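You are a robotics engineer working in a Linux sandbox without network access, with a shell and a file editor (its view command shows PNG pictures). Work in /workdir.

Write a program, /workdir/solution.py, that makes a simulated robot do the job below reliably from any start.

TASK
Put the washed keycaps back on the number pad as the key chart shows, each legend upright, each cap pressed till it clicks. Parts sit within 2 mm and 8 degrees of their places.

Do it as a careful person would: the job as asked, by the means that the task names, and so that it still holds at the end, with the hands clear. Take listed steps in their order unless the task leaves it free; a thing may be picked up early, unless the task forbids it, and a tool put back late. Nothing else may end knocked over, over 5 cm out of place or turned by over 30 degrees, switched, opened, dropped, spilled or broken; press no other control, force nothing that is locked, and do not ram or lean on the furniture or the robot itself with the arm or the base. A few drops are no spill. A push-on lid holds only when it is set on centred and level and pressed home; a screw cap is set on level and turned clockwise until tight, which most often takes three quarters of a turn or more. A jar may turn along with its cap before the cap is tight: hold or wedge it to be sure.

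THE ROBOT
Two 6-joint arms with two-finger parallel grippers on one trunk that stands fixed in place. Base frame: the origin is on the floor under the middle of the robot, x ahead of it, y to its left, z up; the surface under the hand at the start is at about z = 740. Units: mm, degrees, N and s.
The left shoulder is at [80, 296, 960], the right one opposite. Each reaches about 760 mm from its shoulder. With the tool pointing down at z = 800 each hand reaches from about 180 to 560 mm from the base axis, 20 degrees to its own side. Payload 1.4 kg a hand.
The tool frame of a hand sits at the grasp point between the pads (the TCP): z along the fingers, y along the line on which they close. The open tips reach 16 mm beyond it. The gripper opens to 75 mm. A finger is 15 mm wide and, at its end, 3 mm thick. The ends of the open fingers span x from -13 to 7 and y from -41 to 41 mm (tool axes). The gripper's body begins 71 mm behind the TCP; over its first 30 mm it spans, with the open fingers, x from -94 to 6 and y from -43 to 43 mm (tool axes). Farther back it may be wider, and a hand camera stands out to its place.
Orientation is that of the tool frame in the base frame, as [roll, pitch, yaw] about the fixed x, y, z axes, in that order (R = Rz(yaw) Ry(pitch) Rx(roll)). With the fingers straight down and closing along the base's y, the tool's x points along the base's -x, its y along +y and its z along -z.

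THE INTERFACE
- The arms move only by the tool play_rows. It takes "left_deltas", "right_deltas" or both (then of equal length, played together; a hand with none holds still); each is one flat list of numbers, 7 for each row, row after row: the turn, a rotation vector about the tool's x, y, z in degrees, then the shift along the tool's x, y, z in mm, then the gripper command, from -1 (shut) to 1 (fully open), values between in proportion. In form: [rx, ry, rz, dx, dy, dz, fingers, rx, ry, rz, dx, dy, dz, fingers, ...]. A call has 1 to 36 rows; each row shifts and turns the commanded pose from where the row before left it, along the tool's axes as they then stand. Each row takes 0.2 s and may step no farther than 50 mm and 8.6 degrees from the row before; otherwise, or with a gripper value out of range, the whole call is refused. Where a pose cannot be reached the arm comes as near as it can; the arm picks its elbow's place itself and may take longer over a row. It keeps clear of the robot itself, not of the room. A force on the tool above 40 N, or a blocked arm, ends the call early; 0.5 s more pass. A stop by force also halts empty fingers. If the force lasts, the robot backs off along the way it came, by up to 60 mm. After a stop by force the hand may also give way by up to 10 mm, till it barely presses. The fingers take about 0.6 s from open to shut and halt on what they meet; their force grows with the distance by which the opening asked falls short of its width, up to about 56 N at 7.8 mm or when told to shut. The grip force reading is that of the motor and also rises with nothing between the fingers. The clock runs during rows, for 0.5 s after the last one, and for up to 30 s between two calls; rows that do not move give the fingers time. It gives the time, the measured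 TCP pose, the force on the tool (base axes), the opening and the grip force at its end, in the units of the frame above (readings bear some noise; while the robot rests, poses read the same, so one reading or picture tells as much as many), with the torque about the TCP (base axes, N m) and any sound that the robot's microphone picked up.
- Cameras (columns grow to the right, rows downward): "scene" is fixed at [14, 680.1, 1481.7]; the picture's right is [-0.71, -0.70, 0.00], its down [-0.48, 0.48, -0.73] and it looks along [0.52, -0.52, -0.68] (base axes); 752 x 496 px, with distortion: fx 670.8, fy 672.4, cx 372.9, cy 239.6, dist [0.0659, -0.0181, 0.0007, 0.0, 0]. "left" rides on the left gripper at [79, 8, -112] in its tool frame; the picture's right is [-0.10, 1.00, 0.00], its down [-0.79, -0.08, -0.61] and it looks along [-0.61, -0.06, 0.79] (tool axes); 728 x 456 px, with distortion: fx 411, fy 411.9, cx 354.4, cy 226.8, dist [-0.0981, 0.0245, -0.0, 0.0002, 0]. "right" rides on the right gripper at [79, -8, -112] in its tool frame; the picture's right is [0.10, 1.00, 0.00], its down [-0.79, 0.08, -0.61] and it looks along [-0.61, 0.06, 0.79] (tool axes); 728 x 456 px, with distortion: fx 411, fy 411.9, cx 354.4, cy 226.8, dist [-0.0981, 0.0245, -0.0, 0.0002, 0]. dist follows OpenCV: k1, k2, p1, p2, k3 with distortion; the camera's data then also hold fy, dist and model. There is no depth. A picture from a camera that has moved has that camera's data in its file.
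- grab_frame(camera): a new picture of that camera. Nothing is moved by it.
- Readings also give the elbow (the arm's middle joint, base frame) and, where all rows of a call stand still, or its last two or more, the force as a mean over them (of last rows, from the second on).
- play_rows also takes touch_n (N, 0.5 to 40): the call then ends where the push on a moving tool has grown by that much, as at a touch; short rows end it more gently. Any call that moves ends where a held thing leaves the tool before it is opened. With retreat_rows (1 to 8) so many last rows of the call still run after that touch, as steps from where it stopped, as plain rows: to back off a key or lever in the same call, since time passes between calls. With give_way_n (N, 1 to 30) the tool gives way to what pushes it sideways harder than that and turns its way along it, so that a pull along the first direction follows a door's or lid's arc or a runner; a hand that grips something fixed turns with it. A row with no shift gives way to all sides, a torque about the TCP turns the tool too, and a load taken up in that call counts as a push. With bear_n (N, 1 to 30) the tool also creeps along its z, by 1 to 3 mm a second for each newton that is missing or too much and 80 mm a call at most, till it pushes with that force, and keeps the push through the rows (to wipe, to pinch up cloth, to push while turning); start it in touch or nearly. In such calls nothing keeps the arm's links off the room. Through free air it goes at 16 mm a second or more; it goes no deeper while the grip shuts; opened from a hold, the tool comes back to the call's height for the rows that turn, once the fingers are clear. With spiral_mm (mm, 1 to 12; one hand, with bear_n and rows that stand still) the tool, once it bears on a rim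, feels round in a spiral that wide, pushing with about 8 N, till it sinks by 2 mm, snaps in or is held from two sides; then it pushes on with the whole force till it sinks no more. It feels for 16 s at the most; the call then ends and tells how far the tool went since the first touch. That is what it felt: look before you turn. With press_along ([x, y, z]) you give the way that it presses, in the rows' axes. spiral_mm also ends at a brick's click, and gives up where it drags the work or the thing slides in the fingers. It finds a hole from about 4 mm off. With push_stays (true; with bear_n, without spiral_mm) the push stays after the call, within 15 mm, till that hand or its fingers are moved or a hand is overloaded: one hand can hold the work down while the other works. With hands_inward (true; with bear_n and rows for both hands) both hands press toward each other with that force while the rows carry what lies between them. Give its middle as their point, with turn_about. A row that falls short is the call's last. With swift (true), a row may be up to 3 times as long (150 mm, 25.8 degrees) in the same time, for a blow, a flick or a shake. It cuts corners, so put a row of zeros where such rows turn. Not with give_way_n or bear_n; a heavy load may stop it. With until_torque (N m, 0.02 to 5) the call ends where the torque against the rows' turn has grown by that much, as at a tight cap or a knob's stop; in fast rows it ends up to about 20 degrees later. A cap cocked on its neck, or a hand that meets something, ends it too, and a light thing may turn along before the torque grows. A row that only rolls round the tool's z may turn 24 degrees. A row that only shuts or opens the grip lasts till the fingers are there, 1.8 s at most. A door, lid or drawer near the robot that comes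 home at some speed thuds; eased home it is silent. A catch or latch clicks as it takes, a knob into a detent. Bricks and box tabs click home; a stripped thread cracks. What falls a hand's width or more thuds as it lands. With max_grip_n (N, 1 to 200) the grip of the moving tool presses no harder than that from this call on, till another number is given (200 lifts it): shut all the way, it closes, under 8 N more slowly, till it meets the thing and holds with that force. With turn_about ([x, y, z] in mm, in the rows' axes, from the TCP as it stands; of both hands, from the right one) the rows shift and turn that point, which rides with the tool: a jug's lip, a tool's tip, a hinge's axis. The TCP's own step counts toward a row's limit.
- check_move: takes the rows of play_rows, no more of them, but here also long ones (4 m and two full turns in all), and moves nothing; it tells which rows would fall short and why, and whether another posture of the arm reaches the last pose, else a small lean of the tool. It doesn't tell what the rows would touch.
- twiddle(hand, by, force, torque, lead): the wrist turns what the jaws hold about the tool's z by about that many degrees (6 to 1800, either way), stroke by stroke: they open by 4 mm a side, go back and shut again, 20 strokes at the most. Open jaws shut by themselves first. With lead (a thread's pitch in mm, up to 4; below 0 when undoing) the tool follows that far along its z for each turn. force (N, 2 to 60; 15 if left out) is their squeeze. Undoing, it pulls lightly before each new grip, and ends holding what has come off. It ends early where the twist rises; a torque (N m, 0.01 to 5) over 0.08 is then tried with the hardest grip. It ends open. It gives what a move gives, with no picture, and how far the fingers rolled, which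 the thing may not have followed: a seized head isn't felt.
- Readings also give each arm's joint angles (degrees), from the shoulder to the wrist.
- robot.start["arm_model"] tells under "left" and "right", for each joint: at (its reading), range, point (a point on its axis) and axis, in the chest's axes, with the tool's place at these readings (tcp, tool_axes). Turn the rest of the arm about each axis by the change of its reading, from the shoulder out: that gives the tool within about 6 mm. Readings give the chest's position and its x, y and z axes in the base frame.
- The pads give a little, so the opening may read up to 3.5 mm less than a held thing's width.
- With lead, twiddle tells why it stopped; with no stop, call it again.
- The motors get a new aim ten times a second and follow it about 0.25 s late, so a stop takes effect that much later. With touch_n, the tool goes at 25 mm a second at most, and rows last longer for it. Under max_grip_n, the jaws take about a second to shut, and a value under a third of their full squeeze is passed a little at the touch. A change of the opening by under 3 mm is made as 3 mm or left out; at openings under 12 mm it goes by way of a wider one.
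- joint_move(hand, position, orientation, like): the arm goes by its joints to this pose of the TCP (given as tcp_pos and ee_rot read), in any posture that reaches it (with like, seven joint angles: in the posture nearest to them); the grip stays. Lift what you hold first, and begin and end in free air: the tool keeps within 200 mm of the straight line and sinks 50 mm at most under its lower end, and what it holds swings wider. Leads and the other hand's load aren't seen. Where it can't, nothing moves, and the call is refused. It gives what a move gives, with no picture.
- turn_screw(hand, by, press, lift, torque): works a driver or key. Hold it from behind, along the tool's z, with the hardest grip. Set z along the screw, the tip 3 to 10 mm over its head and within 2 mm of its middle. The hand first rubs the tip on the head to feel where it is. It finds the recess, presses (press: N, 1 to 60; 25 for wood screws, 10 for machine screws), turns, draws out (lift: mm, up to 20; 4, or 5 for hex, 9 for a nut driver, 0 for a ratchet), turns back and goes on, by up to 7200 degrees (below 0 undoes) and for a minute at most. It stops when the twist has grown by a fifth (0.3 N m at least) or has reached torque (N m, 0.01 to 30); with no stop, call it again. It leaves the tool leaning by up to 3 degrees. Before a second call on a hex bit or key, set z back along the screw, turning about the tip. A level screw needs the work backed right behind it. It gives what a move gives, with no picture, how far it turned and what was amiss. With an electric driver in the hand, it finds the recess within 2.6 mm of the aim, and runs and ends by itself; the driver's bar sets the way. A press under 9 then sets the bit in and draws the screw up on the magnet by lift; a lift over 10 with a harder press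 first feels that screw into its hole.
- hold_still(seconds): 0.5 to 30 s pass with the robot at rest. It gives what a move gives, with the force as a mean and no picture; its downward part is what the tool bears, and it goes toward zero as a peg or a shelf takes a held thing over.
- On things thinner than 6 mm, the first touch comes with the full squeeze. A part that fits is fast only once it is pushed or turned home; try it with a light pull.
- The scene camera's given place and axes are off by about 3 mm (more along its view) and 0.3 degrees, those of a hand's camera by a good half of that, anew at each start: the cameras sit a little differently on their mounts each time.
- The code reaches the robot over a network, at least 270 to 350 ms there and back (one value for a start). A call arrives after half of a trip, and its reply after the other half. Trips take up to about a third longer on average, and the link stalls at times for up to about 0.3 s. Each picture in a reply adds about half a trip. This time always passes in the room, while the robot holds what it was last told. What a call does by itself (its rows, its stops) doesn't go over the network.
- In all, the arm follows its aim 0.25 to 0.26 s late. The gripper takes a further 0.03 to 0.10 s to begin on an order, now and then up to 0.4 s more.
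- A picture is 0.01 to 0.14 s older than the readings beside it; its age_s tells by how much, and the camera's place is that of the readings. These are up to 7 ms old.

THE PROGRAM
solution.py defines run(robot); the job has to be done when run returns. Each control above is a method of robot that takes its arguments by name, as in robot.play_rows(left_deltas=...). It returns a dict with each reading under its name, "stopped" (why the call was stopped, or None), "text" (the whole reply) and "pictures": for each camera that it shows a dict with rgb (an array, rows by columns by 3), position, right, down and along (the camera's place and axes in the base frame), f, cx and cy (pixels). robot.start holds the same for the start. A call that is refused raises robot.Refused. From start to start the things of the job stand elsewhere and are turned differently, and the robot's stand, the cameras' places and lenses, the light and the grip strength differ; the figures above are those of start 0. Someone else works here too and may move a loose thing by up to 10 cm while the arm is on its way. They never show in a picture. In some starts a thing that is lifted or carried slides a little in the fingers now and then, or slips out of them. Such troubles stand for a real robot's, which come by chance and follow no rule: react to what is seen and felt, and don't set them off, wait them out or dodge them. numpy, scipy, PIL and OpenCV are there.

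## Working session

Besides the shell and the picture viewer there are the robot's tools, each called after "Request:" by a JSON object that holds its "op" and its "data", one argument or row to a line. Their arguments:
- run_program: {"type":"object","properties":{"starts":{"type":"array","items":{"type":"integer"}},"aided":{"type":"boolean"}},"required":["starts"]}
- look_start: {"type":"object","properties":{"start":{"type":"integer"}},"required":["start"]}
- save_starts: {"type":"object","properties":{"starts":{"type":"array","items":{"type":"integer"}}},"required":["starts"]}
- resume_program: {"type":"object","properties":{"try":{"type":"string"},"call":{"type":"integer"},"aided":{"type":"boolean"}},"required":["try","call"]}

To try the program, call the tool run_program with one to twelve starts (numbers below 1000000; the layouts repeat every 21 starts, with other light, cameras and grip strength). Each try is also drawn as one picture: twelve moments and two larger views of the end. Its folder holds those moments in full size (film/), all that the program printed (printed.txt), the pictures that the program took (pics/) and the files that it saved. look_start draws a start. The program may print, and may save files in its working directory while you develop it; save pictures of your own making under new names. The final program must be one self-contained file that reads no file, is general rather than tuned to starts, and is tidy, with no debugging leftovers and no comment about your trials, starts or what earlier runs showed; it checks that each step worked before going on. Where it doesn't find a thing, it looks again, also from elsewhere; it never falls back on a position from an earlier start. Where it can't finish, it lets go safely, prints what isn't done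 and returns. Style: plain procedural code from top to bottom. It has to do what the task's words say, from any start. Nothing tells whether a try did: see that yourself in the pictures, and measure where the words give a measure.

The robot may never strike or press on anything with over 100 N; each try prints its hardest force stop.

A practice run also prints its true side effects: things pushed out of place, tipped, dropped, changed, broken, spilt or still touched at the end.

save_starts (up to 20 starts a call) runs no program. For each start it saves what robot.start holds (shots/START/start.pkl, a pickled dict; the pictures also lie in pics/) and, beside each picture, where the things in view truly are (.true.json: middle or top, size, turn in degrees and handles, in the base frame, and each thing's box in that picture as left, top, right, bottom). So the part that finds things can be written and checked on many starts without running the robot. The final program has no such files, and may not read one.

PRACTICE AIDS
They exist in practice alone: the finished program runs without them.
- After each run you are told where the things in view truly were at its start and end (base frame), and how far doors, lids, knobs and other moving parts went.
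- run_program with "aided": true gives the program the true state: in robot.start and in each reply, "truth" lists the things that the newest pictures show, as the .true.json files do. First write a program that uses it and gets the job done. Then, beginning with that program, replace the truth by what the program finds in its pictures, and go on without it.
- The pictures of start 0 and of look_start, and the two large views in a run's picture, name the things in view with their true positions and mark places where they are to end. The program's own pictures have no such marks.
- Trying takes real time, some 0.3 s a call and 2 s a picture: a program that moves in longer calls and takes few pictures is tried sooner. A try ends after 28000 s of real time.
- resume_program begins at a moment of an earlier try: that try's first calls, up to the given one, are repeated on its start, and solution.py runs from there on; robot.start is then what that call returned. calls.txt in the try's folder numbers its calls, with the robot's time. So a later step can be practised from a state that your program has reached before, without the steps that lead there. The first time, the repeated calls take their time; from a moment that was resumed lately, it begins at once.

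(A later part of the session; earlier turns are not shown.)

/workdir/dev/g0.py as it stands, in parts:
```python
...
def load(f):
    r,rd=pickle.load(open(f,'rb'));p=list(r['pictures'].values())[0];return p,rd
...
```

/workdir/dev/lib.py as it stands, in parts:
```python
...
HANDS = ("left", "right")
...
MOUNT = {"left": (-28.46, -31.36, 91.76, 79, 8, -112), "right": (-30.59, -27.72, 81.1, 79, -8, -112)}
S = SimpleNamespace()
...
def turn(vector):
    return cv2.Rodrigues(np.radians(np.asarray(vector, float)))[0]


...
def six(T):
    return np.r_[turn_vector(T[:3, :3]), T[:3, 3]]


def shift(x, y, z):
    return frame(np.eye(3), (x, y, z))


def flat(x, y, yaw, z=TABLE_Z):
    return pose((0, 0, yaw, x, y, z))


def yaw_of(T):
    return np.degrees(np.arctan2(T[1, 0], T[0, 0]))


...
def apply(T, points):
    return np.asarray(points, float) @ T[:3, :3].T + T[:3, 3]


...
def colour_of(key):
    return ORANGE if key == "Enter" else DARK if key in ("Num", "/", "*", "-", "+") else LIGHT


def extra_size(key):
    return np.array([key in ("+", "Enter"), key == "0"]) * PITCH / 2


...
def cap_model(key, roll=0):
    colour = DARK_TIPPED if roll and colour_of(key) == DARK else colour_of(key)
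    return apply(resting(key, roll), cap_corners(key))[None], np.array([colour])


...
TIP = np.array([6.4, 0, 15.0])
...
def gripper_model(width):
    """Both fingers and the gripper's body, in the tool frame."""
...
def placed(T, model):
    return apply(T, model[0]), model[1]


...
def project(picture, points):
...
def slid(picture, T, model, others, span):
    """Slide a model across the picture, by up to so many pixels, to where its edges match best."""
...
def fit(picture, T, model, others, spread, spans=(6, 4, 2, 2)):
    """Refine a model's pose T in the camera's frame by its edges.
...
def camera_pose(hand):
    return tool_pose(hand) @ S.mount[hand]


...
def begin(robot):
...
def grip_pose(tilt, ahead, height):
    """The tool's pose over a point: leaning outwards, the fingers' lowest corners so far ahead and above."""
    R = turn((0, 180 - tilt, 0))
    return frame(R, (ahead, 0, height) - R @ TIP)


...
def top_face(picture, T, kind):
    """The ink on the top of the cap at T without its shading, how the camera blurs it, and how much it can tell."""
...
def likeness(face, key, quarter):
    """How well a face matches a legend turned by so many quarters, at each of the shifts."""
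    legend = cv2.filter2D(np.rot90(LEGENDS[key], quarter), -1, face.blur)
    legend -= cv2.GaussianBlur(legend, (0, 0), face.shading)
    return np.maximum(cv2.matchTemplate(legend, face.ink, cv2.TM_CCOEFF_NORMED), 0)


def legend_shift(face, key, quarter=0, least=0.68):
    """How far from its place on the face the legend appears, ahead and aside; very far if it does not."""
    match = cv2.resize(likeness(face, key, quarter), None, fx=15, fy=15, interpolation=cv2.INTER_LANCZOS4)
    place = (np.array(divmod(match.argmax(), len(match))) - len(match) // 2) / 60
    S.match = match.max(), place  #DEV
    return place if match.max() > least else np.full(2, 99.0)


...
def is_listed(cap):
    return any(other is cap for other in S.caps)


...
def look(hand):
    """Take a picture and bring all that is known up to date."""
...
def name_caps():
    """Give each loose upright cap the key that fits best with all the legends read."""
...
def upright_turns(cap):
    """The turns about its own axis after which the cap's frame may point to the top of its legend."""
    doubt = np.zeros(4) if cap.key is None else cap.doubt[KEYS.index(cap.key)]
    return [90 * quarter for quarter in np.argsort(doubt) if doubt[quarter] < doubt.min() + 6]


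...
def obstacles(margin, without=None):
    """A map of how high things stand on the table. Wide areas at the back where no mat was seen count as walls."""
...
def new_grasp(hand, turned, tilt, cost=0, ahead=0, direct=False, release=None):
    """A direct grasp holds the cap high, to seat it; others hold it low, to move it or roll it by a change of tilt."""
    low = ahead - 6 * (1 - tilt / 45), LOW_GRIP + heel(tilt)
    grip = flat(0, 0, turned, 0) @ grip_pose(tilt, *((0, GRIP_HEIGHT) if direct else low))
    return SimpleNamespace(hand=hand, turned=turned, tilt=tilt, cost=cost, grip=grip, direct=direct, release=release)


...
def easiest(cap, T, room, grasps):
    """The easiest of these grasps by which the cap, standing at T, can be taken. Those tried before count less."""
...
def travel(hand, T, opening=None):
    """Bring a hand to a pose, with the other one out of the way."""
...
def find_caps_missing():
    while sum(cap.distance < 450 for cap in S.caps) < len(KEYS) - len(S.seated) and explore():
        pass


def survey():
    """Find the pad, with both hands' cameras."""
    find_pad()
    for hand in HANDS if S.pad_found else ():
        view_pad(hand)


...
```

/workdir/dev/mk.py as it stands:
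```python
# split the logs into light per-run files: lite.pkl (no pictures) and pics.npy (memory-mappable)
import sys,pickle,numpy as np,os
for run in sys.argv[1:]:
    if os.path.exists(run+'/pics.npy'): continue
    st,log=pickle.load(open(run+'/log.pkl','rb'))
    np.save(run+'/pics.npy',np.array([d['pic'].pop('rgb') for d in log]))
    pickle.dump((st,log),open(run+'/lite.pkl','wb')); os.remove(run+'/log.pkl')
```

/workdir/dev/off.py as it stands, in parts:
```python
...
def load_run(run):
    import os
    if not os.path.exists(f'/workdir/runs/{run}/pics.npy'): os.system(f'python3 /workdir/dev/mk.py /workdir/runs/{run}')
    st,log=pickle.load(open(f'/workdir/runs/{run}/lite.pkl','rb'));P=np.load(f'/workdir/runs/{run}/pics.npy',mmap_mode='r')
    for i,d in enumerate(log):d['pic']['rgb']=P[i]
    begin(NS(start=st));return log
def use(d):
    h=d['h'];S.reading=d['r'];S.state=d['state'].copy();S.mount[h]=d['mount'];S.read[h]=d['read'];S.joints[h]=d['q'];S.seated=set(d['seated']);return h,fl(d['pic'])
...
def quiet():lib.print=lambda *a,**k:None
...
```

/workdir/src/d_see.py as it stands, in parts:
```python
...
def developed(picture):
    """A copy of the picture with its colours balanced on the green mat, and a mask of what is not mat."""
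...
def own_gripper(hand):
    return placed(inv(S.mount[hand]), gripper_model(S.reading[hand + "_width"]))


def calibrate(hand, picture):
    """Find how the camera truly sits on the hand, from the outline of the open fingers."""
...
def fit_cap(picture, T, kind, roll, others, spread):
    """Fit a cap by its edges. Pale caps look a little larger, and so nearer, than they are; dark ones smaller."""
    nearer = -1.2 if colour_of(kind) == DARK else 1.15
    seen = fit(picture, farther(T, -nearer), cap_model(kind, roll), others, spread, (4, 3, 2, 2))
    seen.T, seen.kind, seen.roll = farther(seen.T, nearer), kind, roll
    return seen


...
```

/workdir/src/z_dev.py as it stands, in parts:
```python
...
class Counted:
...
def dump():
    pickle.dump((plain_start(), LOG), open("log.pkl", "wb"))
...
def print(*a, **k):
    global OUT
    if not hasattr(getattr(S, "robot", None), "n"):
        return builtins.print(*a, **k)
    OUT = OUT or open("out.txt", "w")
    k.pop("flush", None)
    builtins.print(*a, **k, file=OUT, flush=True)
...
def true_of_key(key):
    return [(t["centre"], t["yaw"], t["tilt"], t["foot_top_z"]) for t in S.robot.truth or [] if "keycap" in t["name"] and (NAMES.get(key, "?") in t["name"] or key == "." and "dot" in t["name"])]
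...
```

View /workdir/runs/056_start56/film.png

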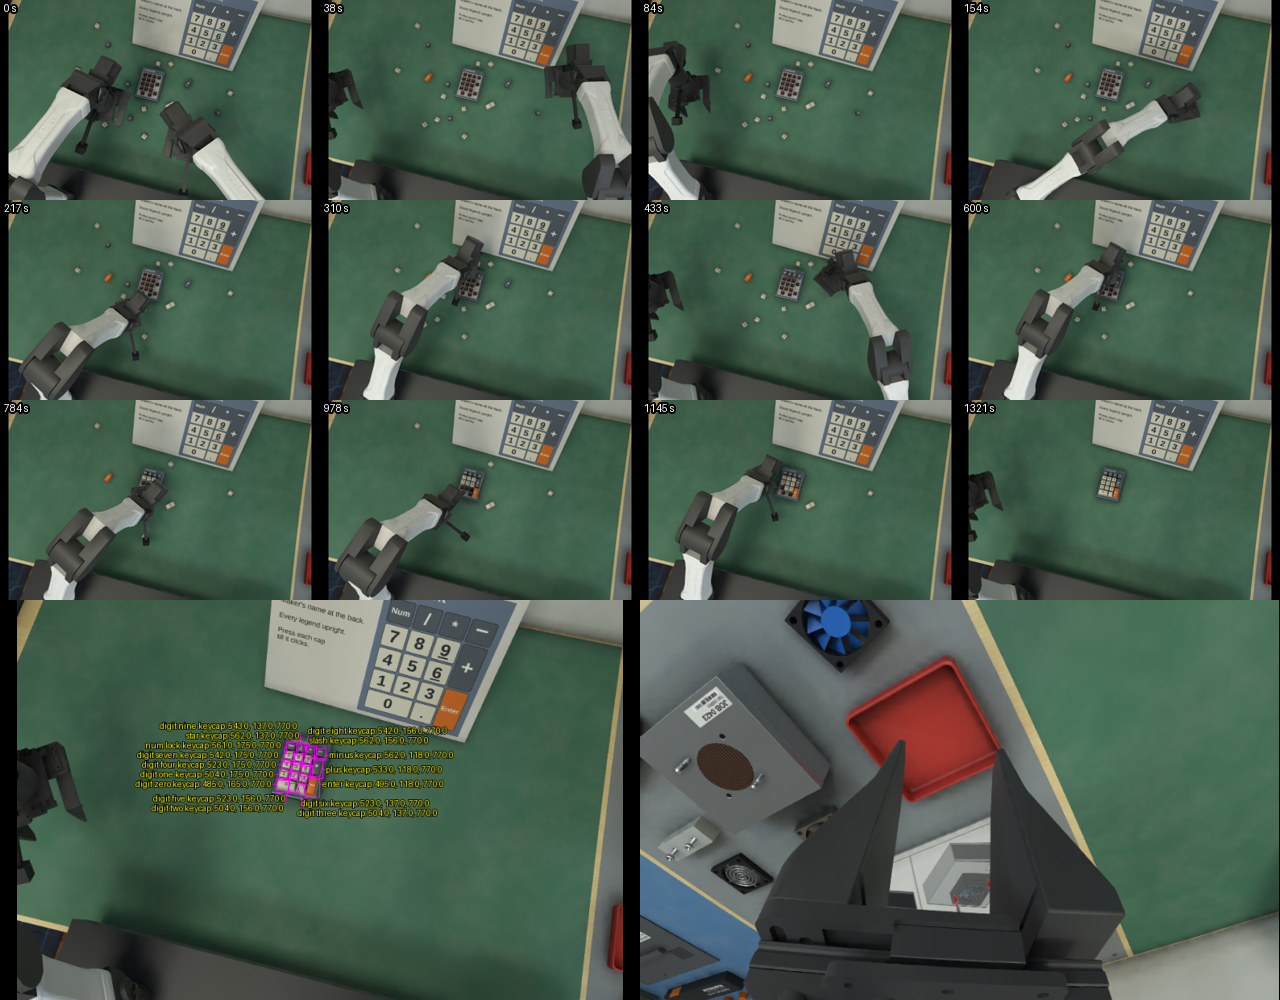

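```bash
cd /workdir && ls runs/056_start56 runs/056_start56/film; ls runs/056_start56/pics | tail -5; tail -5 runs/056_start56/calls.txt; cat runs/056_start*/printed.txt
```

```text
runs/056_start56:
calls.txt
film
film.png
pics
printed.txt
solution.py

runs/056_start56/film:
00_0s.png
01_38s.png
02_84s.png
03_154s.png
04_217s.png
05_310s.png
06_433s.png
07_600s.png
08_784s.png
09_978s.png
10_1145s.png
11_1321s.png
650_left.png
657_left.json
657_left.png
659_left.json
659_left.png
598 1311.9 s play_rows
599 1312.2 s grab_frame
600 1314.7 s play_rows
601 1315.1 s grab_frame
602 1321.2 s play_rows
17 of 17 caps are on their stems.
17 of 17 caps are on their stems.
17 of 17 caps are on their stems.
17 of 17 caps are on their stems.
17 of 17 caps are on their stems.
17 of 17 caps are on their stems.
17 of 17 caps are on their stems.
17 of 17 caps are on their stems.
17 of 17 caps are on their stems.
17 of 17 caps are on their stems.
17 of 17 caps are on their stems.
17 of 17 caps are on their stems.
```

```bash
cd /workdir && cat > dev/ends.py <<'E'
import sys,glob,cv2,numpy as np
tiles=[]
for r in sorted(glob.glob('/workdir/runs/%s_start*'%sys.argv[1]),key=lambda r:int(r.split('start')[1])):
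    f=sorted(glob.glob(r+'/pics/*.png'),key=lambda f:int(f.split('/')[-1].split('_')[0]))[-1]
    im=cv2.imread(f)[::-1,::-1].astype(float)
    o=(im[...,2]>1.4*im[...,1])&(im[...,1]>1.5*im[...,0])&(im[...,2]>60)
    n,l,st,c=cv2.connectedComponentsWithStats(o.astype('u1'))
    x,y=c[1+st[1:,4].argmax()].astype(int)
    im=np.pad(im,((200,200),(200,200),(0,0)))[y+200-175:y+200+75,x+200-170:x+200+70]
    im=np.clip(im*230/np.percentile(im,99.5),0,255).astype('u1')
    im=cv2.resize(im,None,fx=1.6,fy=1.6,interpolation=cv2.INTER_CUBIC);cv2.putText(im,r.split('_')[-1],(4,18),0,0.6,(0,255,255),2);tiles.append(im)
while len(tiles)%4:tiles.append(0*tiles[0])
cv2.imwrite('/workdir/dev/v.png',np.vstack([np.hstack(tiles[i:i+4]) for i in range(0,len(tiles),4)]))
E
python dev/ends.py 056
```

```text
(no output)
```

View /workdir/dev/v.png

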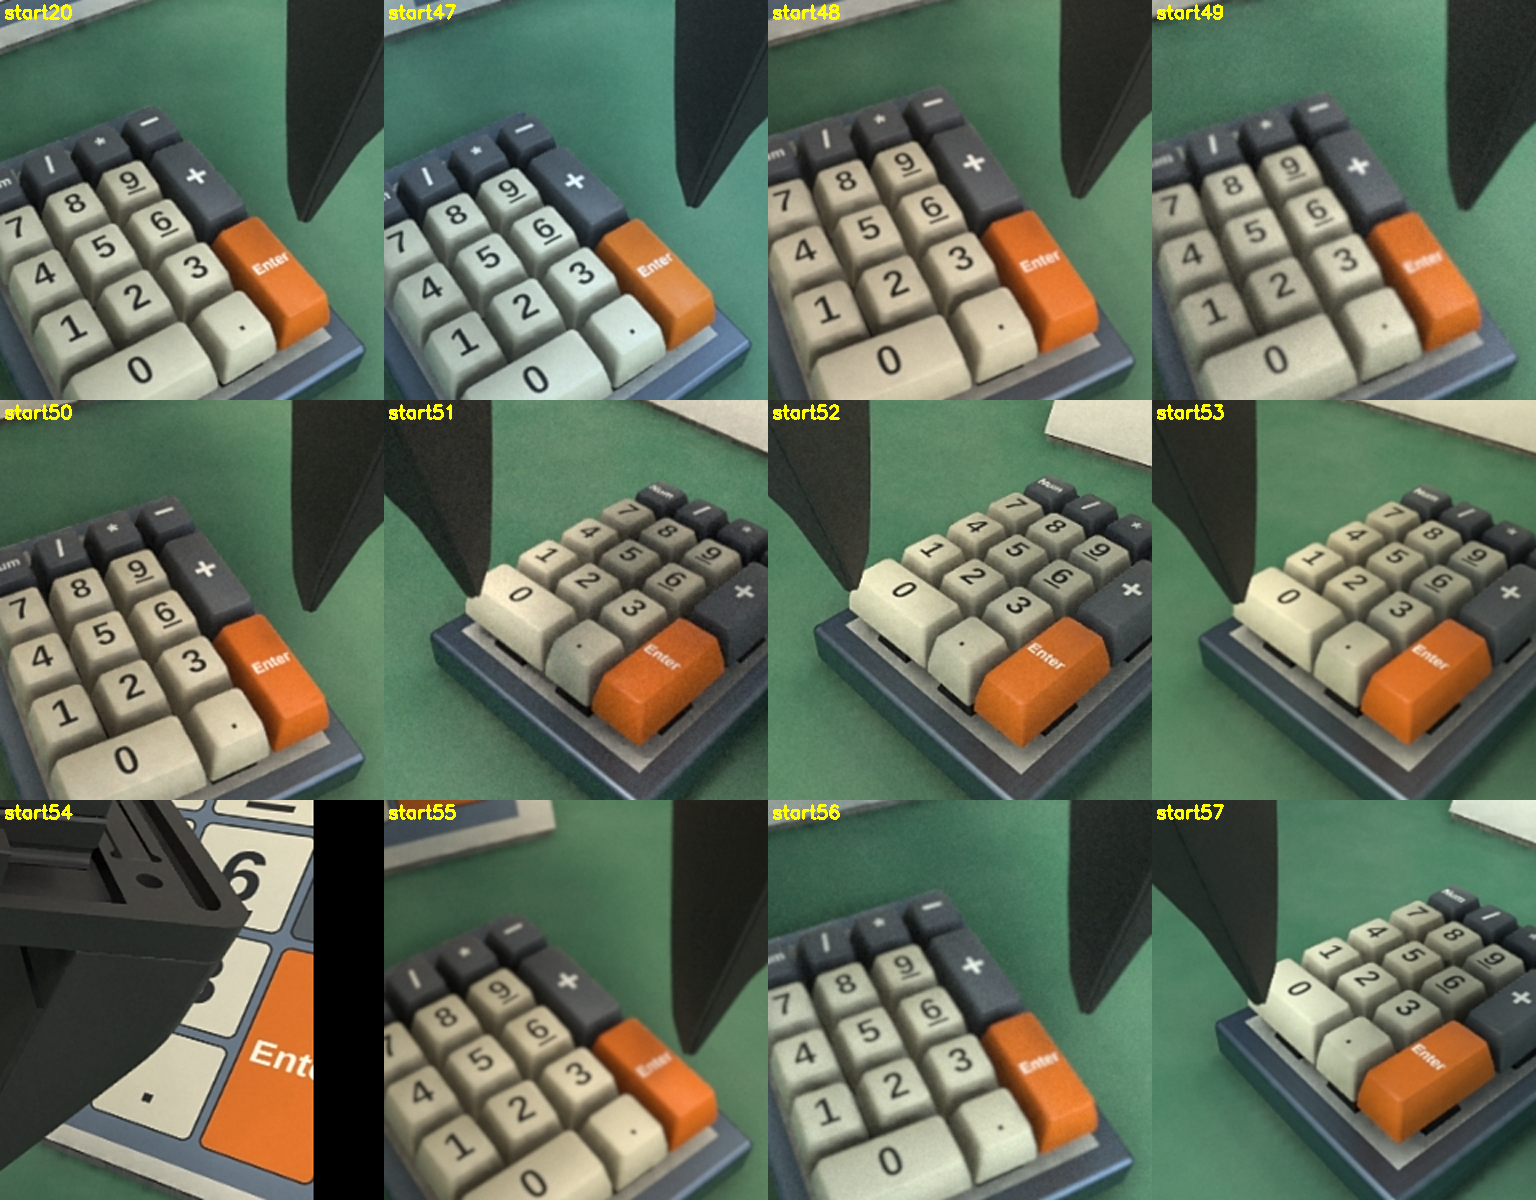

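```bash
cd /workdir && cat > dev/y4.py <<'E'
# collect in-hand pictures with truth
import sys,re,glob,os; sys.path.insert(0,'dev')
from off import *
from multiprocessing import Pool
quiet()
def one(run):
    log=load_run(run);bycall={d['call']:d for d in log};n=0;rows=[];cur=None;gid=0
    for l in open(f'runs/{run}/out.txt'):
        w=l.split()
        m=re.match(r'   #(\d+)',l)
        if m:n=int(m.group(1))
        if l.startswith('CAP'):
            m=re.search(r'\], (\S+), (\S+),',l);ty=float(m.group(1)) if m and m.group(2)=='0' else None;key=w[1];cur=None
        if l.startswith('  hover'): hand,turned,tilt,cy=w[2],int(w[3]),int(w[4]),float(l.split('yaw')[1].split()[0])
        if 'GRIP h' in l:
            gid+=1;stage=0
            cur=None if ty is None or turned%90 or key=='None' else dict(run=run,key=key,hand=hand,tilt=tilt,gid=gid,rel=int(round((ty+90-cy-turned)/90)*90%360))
        if cur and 'REFIT' in l and stage==0:
            cur['tip']=np.array(re.findall(r'\[(.*?)\]',l)[1].split(),float);cur['turned']=turned;cur['share']=float(w[1])
        if cur and ('REFIT' in l and stage==0 or l.startswith('      held') and stage>0) and n+1 in bycall and 'tip' in cur:
            d=bycall[n+1];rows.append(dict(cur,stage=stage,call=n+1,rgb=np.array(d['pic']['rgb']),pic={k:v for k,v in d['pic'].items() if k not in('rgb','marks')},mount=d['mount'],width=d['r'][hand+'_width'],force=d['r'][hand+'_finger_force'],read=d['read']));stage+=1
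        if 'SEATED' in l or 'DROPPED' in l:cur=None
    pickle.dump(rows,open(f'/tmp/held_{run}.pkl','wb'))
    return run,len(rows)
if __name__=='__main__':
    runs=[os.path.basename(r) for r in sorted(glob.glob('runs/052_*')+glob.glob('runs/050_*'))]
    with Pool(2) as P:print(P.map(one,runs))
E
python dev/y4.py; cat > dev/y5.py <<'E'
import sys; sys.path.insert(0,'dev')
from off import *
T=[]
for run in ('052_start30','052_start31','052_start45'):
    R=pickle.load(open(f'/tmp/held_{run}.pkl','rb'))
    row=[]
    for k,st in (('/',0),('/',2),('0',0),('0',2)):
        r=[r for r in R if r['key']==k and r['stage']==st][-1];p=developed(dict(r['pic'],rgb=r['rgb']))
        c=project(p,apply(inv(r['mount']),TIP)).round().astype(int)
        im=p['rgb'][c[1]-50:c[1]+50,c[0]-65:c[0]+65][::-1,::-1,::-1]
        row.append(cv2.resize((255*np.clip(im/200,0,1)**0.7).astype('u1'),None,fx=3,fy=3,interpolation=cv2.INTER_CUBIC))
    T.append(np.hstack(row))
cv2.imwrite('dev/v.png',np.vstack(T))
E
python dev/y5.py
```

```text
[('050_start22', 80), ('050_start23', 76), ('050_start24', 86), ('050_start25', 80), ('050_start26', 93), ('050_start27', 87), ('050_start28', 79), ('050_start29', 83), ('050_start34', 88), ('050_start36', 99), ('050_start39', 79), ('050_start40', 69), ('052_start30', 85), ('052_start31', 87), ('052_start32', 86), ('052_start33', 85), ('052_start35', 83), ('052_start37', 85), ('052_start38', 103), ('052_start42', 79), ('052_start43', 82), ('052_start44', 92), ('052_start45', 82), ('052_start46', 87)]
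```

View /workdir/dev/v.png

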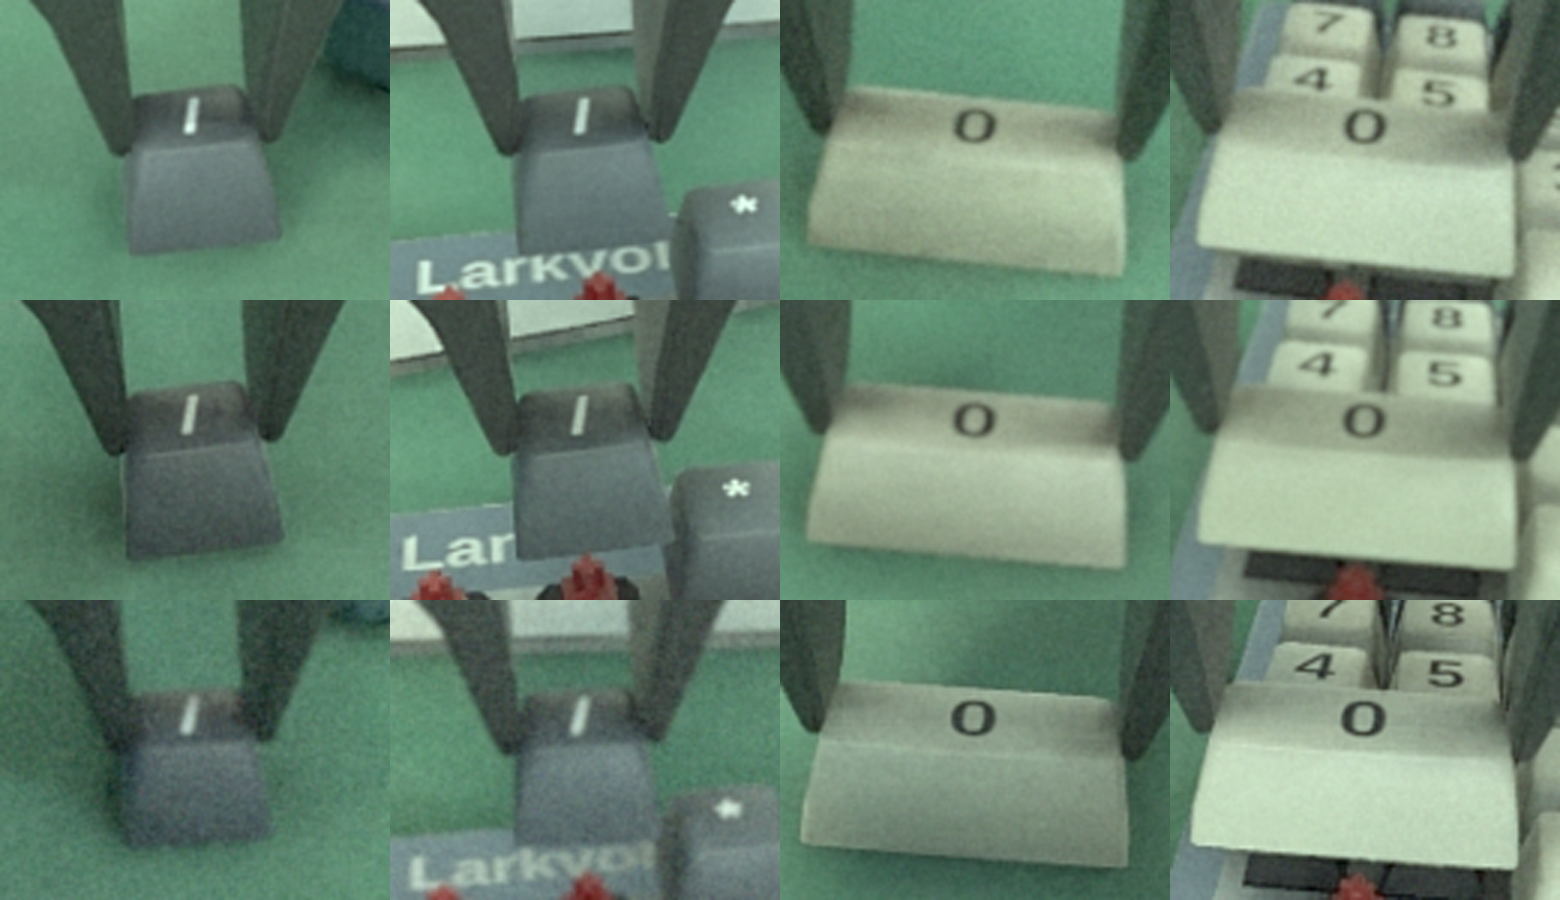

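```bash
cd /workdir && cat > dev/y6.py <<'E'
import sys,glob,os; sys.path.insert(0,'dev')
from off import *
from multiprocessing import Pool
quiet()
def one(f):
    out=[]
    for r in pickle.load(open(f,'rb')):
        p=developed(dict(r['pic'],rgb=r['rgb']));key=r['key'];M=r['mount']
        # cap frame with its x ahead of the fingers
        tip=turn((0,0,-r['turned']))@r['tip'];q=r['rel']//90
        kind=key
        if extra_size(key).any() and q%2: kind={'0':'1','+':'-','Enter':'Enter'}[key]
        grip=grip_pose(r['tilt'],tip[0],tip[2]);T=inv(grip@M)
        face=top_face(p,T,key);m=legend_shift(face,key,q,0.5)
        if abs(m).max()>3:continue
        sol,col=gripper_model(r['width']);cap=placed(T,cap_model(key if q%2==0 else ({'0':'+','+':'0','Enter':'0'}.get(key,key))))
        cap=(cap[0],np.array([colour_of(key)]))
        ys=[]
        for i in (0,2):
            s=fit(p,inv(M),(sol[i:i+1],col[i:i+1]),[cap,placed(inv(M),(np.delete(sol,i,0),col[1:]))],(0.001,0.001,0.001,0.001,1,0.001),(4,2,2))
            ys+=[(M@s.T)[1,3],s.count]
        c=fit_cap(p,T,key if q%2==0 else ({'0':'+','+':'0','Enter':'0'}.get(key,key)),0,[placed(inv(M),(sol,col))],(2,2,2,1,1,1)) if not(extra_size(key).any() and q%2) else None
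        cs=six(inv(T)@c.T) if c else np.full(6,np.nan)
        out.append(dict({k:v for k,v in r.items() if k not in('rgb','pic')},m=m,ys=ys,cs=cs,tipx=tip[0],tipz=tip[2],match=likeness(face,key,q).max()))
    return out
if __name__=='__main__':
    with Pool(2) as P:R=sum(P.map(one,sorted(glob.glob('/tmp/held_*.pkl'))),[])
    pickle.dump(R,open('dev/y6.pkl','wb'));print(len(R))
E
time python dev/y6.py; cat > dev/y7.py <<'E'
import pickle,numpy as np
np.set_printoptions(precision=3,suppress=True,linewidth=200)
R=[r for r in pickle.load(open('/workdir/dev/y6.pkl','rb')) if r['rel']%180==0 and r['tipz']>7.5]
keys=sorted({r['key'] for r in R})
mad=lambda e:1.48*np.median(abs(e-np.median(e)))
def reg(R,extra,name):
    y=np.array([r['m'][1] for r in R]);A=np.array([[(r['key']==k)*(1 if r['rel']==0 else -1) for k in keys]+[r['hand']=='left',r['hand']=='right']+extra(r) for r in R],float)
    w=np.ones(len(y))
    for _ in range(8):
        x=np.linalg.lstsq(A*w[:,None],y*w)[0];e=y-A@x;w=1/np.sqrt(1+(e/0.1)**2)
    sel=lambda ks:np.array([r['key'] in ks for r in R])
    print(name,len(y),'mad %.3f rms %.3f'%(mad(e),e.std()),'dark %.3f'%mad(e[sel(['/','Num','-','+'])]),'slash %.3f zero %.3f'%(e[sel('/')].std(),e[sel('0')].std()),'coef',x[len(keys):],'/ 0',x[keys.index('/')].round(3),x[keys.index('0')].round(3))
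    return e
for st in (0,1,2):
    Q=[r for r in R if r['stage']==st];print('stage',st)
    reg(Q,lambda r:[],'plain')
    reg(Q,lambda r:[r['ys'][0],r['ys'][2]],'fingers')
    reg(Q,lambda r:[r['ys'][0],r['ys'][2]]+list(r['cs']),'fingers+cap')
    reg(Q,lambda r:list(r['cs']),'cap')
    print('finger y',np.median([r['ys'] for r in Q],axis=0),[mad(np.array([r['ys'][i] for r in Q])) for i in (0,2)])
E
python dev/y7.py
```

```text
2024
stage 0
plain 427 mad 0.119 rms 0.128 dark 0.112 slash 0.120 zero 0.105 coef [0.007 0.114] / 0 0.067 0.124
fingers 427 mad 0.110 rms 0.123 dark 0.103 slash 0.118 zero 0.099 coef [0.01  0.098 0.637 0.338] / 0 0.072 0.123
fingers+cap 427 mad 0.064 rms 0.076 dark 0.070 slash 0.080 zero 0.041 coef [ 0.052 -0.046  0.291  0.229 -0.152  0.028 -0.003  0.09   0.188  0.211] / 0 0.066 0.127
cap 427 mad 0.065 rms 0.079 dark 0.078 slash 0.085 zero 0.048 coef [ 0.078 -0.054 -0.172  0.02  -0.011  0.029  0.283  0.107] / 0 0.065 0.128
finger y [-0.038 43.     0.036 27.   ] [np.float64(0.06088040591553575), np.float64(0.0670063977095797)]
stage 1
plain 395 mad 0.120 rms 0.131 dark 0.115 slash 0.124 zero 0.108 coef [0.016 0.086] / 0 0.069 0.141
fingers 395 mad 0.114 rms 0.129 dark 0.112 slash 0.118 zero 0.103 coef [0.017 0.065 0.42  0.431] / 0 0.071 0.139
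fingers+cap 395 mad 0.061 rms 0.081 dark 0.060 slash 0.069 zero 0.056 coef [ 0.067 -0.015  0.287  0.342 -0.13  -0.002  0.017 -0.065  0.099 -0.063] / 0 0.041 0.108
cap 395 mad 0.071 rms 0.084 dark 0.078 slash 0.074 zero 0.054 coef [ 0.08  -0.01  -0.143 -0.008  0.012 -0.072  0.191 -0.071] / 0 0.045 0.109
finger y [-0.048 41.     0.045 26.   ] [np.float64(0.06680515872312068), np.float64(0.06599447942588195)]
stage 2
plain 384 mad 0.124 rms 0.127 dark 0.111 slash 0.112 zero 0.101 coef [0.015 0.067] / 0 0.052 0.167
fingers 384 mad 0.119 rms 0.123 dark 0.107 slash 0.106 zero 0.097 coef [0.019 0.05  0.473 0.458] / 0 0.054 0.157
fingers+cap 384 mad 0.061 rms 0.084 dark 0.073 slash 0.062 zero 0.064 coef [ 0.063 -0.024  0.302  0.348 -0.127 -0.005  0.021 -0.078  0.09  -0.087] / 0 0.047 0.114
cap 384 mad 0.063 rms 0.088 dark 0.068 slash 0.067 zero 0.064 coef [ 0.082 -0.018 -0.145 -0.002  0.013 -0.096  0.196 -0.094] / 0 0.056 0.112
finger y [-0.045 40.     0.045 25.   ] [np.float64(0.07021472065910911), np.float64(0.06900031219386162)]
real	1m11.964s
user	2m17.364s
sys	0m2.874s
```

```bash
cd /workdir && cat > dev/y8.py <<'E'
# on-mat pictures: legend against the cap's own edges
import sys,re,glob,os; sys.path.insert(0,'dev')
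from off import *
from multiprocessing import Pool
quiet()
def one(run):
    log=load_run(run);bycall={d['call']:d for d in log};n=0;rows=[];cur=None;gid=0;want=False
    for l in open(f'runs/{run}/out.txt'):
        w=l.split();stage=None
        m=re.match(r'   #(\d+)',l)
        if m:n=int(m.group(1))
        if l.startswith('CAP'):
            m=re.search(r'\], (\S+), (\S+),',l);ty=float(m.group(1)) if m and m.group(2)=='0' else None;key=w[1];cur=None
        if l.startswith('  hover'):
            hand,turned,tilt,cy=w[2],int(w[3]),int(w[4]),float(l.split('yaw')[1].split()[0]);gid+=1;k=0
            xy=np.array(re.findall(r'\[(.*?)\]',l)[0].split(),float)
            cur=None if ty is None or turned%90 or key=='None' else dict(run=run,key=key,hand=hand,tilt=tilt,gid=gid,rel=int(round((ty+90-cy-turned)/90)*90%360));want=True
        if cur and want and l.startswith('      went'):stage=0;want=False
        if cur and l.startswith('  at cap'):k+=1;stage=k
        if 'GRIP h' in l:cur=None
        if stage is not None and n+1 in bycall and bycall[n+1]['h']==hand:
            d=bycall[n+1];h,p=use(d);front=[own_gripper(h)]
            T=inv(camera_pose(h))@flat(*xy,ty+90);model=cap_model(key)
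            s=fit_cap(p,slid(p,T,model,front,18),key,0,front,(1.5,1.5,6,4,4,4))
            s2=fit_cap(p,T@flat(*(inv(T)@s.T)[:2,3],yaw_of(inv(T)@s.T),0),key,0,front,(0.2,0.2,6,4,4,4))
            if s.share<0.6:continue
            m,m2=(legend_shift(top_face(p,x.T,key),key,0,0.5) for x in (s,s2))
            if abs(m).max()<2:rows.append(dict(cur,stage=stage,call=n+1,m=m,m2=m2,cs=six(inv(T)@s.T),T=s.T,share=s.share,count=s.count,yaw=ty))
    return rows
if __name__=='__main__':
    runs=[os.path.basename(r) for r in sorted(glob.glob('runs/052_*')+glob.glob('runs/050_*'))]
    with Pool(2) as P:R=sum(P.map(one,runs),[])
    pickle.dump(R,open('dev/y8.pkl','wb'));print(len(R))
E
time python dev/y8.py; cat > dev/y9.py <<'E'
import pickle,numpy as np
np.set_printoptions(precision=3,suppress=True,linewidth=200)
R=[r for r in pickle.load(open('/workdir/dev/y8.pkl','rb')) if r['rel']%180==0]
keys=sorted({r['key'] for r in R})
mad=lambda e:1.48*np.median(abs(e-np.median(e)))
sg=lambda r:1 if r['rel']==0 else -1
def reg(R,extra,name,m='m'):
    y=np.array([r[m][1]*sg(r) for r in R]);A=np.array([[(r['key']==k)*sg(r) for k in keys]+[r['hand']=='left',r['hand']=='right']+extra(r) for r in R],float)
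    w=np.ones(len(y))
    for _ in range(8):
        x=np.linalg.lstsq(A*w[:,None],y*w)[0];e=y-A@x;w=1/np.sqrt(1+(e/0.1)**2)
    sel=lambda ks:np.array([r['key'] in ks for r in R])
    print(name,len(y),'mad %.3f rms %.3f'%(mad(e),e.std()),'dark %.3f'%mad(e[sel(['/','Num','-','+'])]),'slash %.3f zero %.3f'%(e[sel('/')].std(),e[sel('0')].std()),'coef',x[len(keys):],'/ 0',x[keys.index('/')].round(3),x[keys.index('0')].round(3))
for st in (0,1):
    Q=[r for r in R if r['stage']==st];print('stage',st)
    reg(Q,lambda r:[],'plain');reg(Q,lambda r:[],'tight','m2')
G={}
for r in R:G.setdefault((r['run'],r['gid']),{})[r['stage']]=r
for m in ('m','m2'):
  for a,b in ((0,1),(1,2),(2,3)):
    for ks in (['/','Num','-','+','*'],list('0123456789')):
        d=np.array([g[a][m][1]-g[b][m][1] for g in G.values() if a in g and b in g and g[a]['key'] in ks])
        if len(d):print(m,a,b,ks[0],len(d),'mad %.3f rms %.3f'%(mad(d),d.std()))
E
python dev/y9.py
```

```text
1050
stage 0
plain 277 mad 0.078 rms 0.118 dark 0.056 slash 0.088 zero 0.037 coef [ 0.133 -0.117] / 0 0.101 0.14
tight 277 mad 0.077 rms 13.151 dark 0.078 slash 0.095 zero 0.071 coef [ 0.113 -0.057] / 0 0.077 0.143
stage 1
plain 436 mad 0.066 rms 0.081 dark 0.065 slash 0.086 zero 0.136 coef [ 0.164 -0.096] / 0 0.056 0.092
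tight 436 mad 0.060 rms 6.677 dark 0.065 slash 0.081 zero 0.162 coef [ 0.134 -0.063] / 0 0.042 0.031
m 0 1 / 86 mad 0.123 rms 0.123
m 0 1 0 159 mad 0.148 rms 0.133
m 1 2 / 28 mad 0.049 rms 0.071
m 1 2 0 60 mad 0.074 rms 0.093
m 2 3 / 1 mad 0.000 rms 0.000
m 2 3 0 7 mad 0.099 rms 0.097
m2 0 1 / 86 mad 0.123 rms 18.136
m2 0 1 0 159 mad 0.074 rms 7.814
m2 1 2 / 28 mad 0.086 rms 0.079
m2 1 2 0 60 mad 0.049 rms 18.045
m2 2 3 / 1 mad 0.000 rms 0.000
m2 2 3 0 7 mad 0.049 rms 0.050
real	0m43.783s
user	1m20.830s
sys	0m1.824s
```

```bash
cd /workdir && cat > dev/ya.py <<'E'
import pickle,numpy as np
np.set_printoptions(precision=3,suppress=True,linewidth=200)
M=[r for r in pickle.load(open('/workdir/dev/y8.pkl','rb')) if r['rel']%180==0]
H=[r for r in pickle.load(open('/workdir/dev/y6.pkl','rb')) if r['rel']%180==0 and r['stage']==0]
sg=lambda r:1 if r['rel']==0 else -1
mad=lambda e:1.48*np.median(abs(e-np.median(e)))
rows=[]
for h in H:
    last=[m for m in M if m['run']==h['run'] and m['key']==h['key'] and 0<h['call']-m['call']<=2]
    if not last:continue
    hov=[m for m in M if m['run']==h['run'] and m['gid']==last[0]['gid'] and m['stage']==0]
    if not hov or h['tipz']<7.5:continue
    rows.append(dict(h,y=[hov[0]['m'][1]*sg(h),last[0]['m'][1]*sg(h),h['m'][1]+0.14*h['cs'][0]-0.25*h['cs'][4]]))
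keys=sorted({r['key'] for r in rows});Y=np.array([r['y'] for r in rows])
for name,ks in (('dark',['/','Num','-','*']),('light',list('123456789')),('zero',['0'])):
    s=np.array([r['key'] in ks for r in rows]);Q=[r for r in rows if r['key'] in ks]
    A=np.array([[(r['key']==k)*sg(r) for k in ks]+[r['hand']=='left',r['hand']=='right'] for r in Q],float)
    x=np.linalg.lstsq(A,Y[s])[0];E=Y[s]-A@x
    print(name,len(Q),'bias L',x[-2],'R',x[-1],'first',x[0]);print(' rms',E.std(0),'corr',np.corrcoef(E.T)[np.triu_indices(3,1)],'mean3 rms %.3f mad %.3f'%(E.mean(1).std(),mad(E.mean(1))))
    g={}
    for r,e in zip(Q,E.mean(1)):g.setdefault((r['run'],r['hand']),[]).append(e)
    print(' within run sd %.3f'%np.sqrt(sum(np.var(v)*len(v) for v in g.values())/max(sum(len(v)-1 for v in g.values()),1)))
    if name!='light':
        for r,y in zip(Q,Y[s]):
            if r['key'] in '/0':print('   ',r['run'],r['hand'],r['rel'],r['tilt'],(y-x[-2 if r['hand']=='left' else -1])*sg(r))
E
python dev/ya.py
```

```text
dark 73 bias L [0.103 0.147 0.066] R [-0.132 -0.213 -0.074] first [0.097 0.053 0.06 ]
 rms [0.074 0.064 0.1  ] corr [0.116 0.136 0.013] mean3 rms 0.050 mad 0.051
 within run sd 0.054
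    050_start22 left 0 28 [-0.003  0.12  -0.005]
    050_start23 left 180 36 [ 0.169 -0.037  0.262]
    050_start24 left 0 28 [0.131 0.17  0.043]
    050_start25 left 180 32 [0.136 0.163 0.066]
    050_start26 left 180 28 [0.086 0.047 0.09 ]
    050_start27 left 180 28 [0.053 0.18  0.274]
    050_start28 left 180 28 [ 0.136 -0.07   0.015]
    050_start29 left 180 28 [-0.097 -0.037 -0.038]
    050_start39 left 0 28 [0.097 0.07  0.117]
    052_start31 left 180 28 [-0.064  0.097 -0.142]
    052_start32 left 0 28 [0.147 0.187 0.072]
    052_start33 left 180 28 [ 0.119  0.03  -0.051]
    052_start35 left 180 32 [ 0.069 -0.003  0.131]
    052_start35 left 0 28 [0.081 0.053 0.018]
    052_start38 left 0 28 [ 0.064 -0.097  0.077]
    052_start42 left 180 28 [ 0.319  0.063 -0.015]
    052_start43 left 0 28 [ 0.164  0.07  -0.032]
    052_start43 left 180 28 [0.136 0.063 0.115]
    052_start43 left 0 24 [ 0.131 -0.013  0.161]
    052_start44 left 180 28 [ 0.103 -0.003  0.092]
    052_start44 left 0 28 [ 0.064 -0.08   0.085]
    052_start46 left 180 32 [ 0.103  0.197 -0.026]
light 134 bias L [0.239 0.218 0.141] R [-0.082 -0.039  0.006] first [0.038 0.039 0.035]
 rms [0.132 0.077 0.07 ] corr [ 0.187 -0.019  0.089] mean3 rms 0.060 mad 0.061
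 within run sd 0.060
zero 13 bias L [ 0.111 -0.005  0.053] R [-0.104  0.015  0.006] first [0.143 0.125 0.126]
 rms [0.033 0.054 0.046] corr [0.228 0.114 0.122] mean3 rms 0.030 mad 0.035
 within run sd 0.000
    050_start23 right 0 28 [0.204 0.135 0.117]
    050_start24 right 180 28 [0.163 0.181 0.168]
    050_start26 right 0 32 [0.087 0.085 0.055]
    050_start27 left 0 28 [0.139 0.172 0.162]
    050_start28 left 180 28 [0.095 0.045 0.174]
    050_start34 right 180 28 [0.113 0.131 0.099]
    050_start36 right 0 36 [0.154 0.169 0.199]
    052_start35 left 180 28 [0.145 0.212 0.088]
    052_start35 left 0 28 [0.122 0.055 0.164]
    052_start37 right 180 28 [0.163 0.148 0.152]
    052_start42 left 0 28 [0.122 0.155 0.062]
    052_start44 right 0 28 [0.171 0.102 0.121]
    052_start45 right 180 28 [0.179 0.031 0.072]
```

```bash
cd /workdir && cat > dev/r6.py <<'E'
def run(robot):
    robot = Counted(robot)
    begin(robot)
    for hand in HANDS:
        calibrate(hand, developed(robot.start["pictures"][hand]))
    out = []
    try:
        survey()
        find_caps_missing()
        for key in ("/", "0", "-", "Num", "*"):
            name_caps()
            cap = next((c for c in S.caps if c.key == key and c.read), None)
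            if cap is None:
                continue
            turns = [(upright_turns(cap)[0] + t) % 360 for t in (0, 180)]
            for tilt in (28, 10, -6):
                grasp = easiest(cap, cap.T, obstacles(4, cap), [new_grasp(h, t, tilt, direct=True) for h in HANDS for t in turns])
                if grasp is None:
                    continue
                hand = grasp.hand
                for i, (dy, h) in enumerate(((0, 34), (0, 30), (4, 33), (-4, 36), (2, 39), (-2, 31))):
                    travel(hand, shift(0, 0, h) @ cap.T @ grasp.grip @ shift(0, dy - MOUNT[hand][4], 0), 60)
                    picture = look(hand)
                    if not is_listed(cap):
                        break
                    if cap.seen is not None:
                        out.append(dict(key=key, hand=hand, tilt=tilt, turned=grasp.turned, i=i, seen=cap.seen, capT=cap.T, n=picture["n"], truth=true_of_key(key), camera=camera_pose(hand)))
                if not is_listed(cap):
                    break
    finally:
        pickle.dump(out, open("way.pkl", "wb"))
        dump()
    builtins.print("END", len(out))
E
cat dev/r1.py; cat dev/build.sh; bash dev/build.sh dev/r6.py
```

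```text
STOP_AFTER = 99
MAX_CALLS = 1100
real_run = run
def run(robot):
    try:
        real_run(Counted(robot))
        builtins.print("END", len(S.seated), [k for k in KEYS if k not in S.seated], dict((k, v) for k, v in S.tries.items() if not isinstance(k, tuple) and v > 2), S.silent, S.doubtful)
    except Exception:
        import traceback
        builtins.print("END CRASH", len(S.seated), traceback.format_exc()[-700:].replace("\n", " | "))
    finally:
        dump()
#!/bin/bash
# usage: build.sh [extra.py]  -> development build
cd /workdir; cat src/[a-y]_*.py src/z_dev.py > dev/lib.py; cat dev/lib.py $1 > solution.py
```

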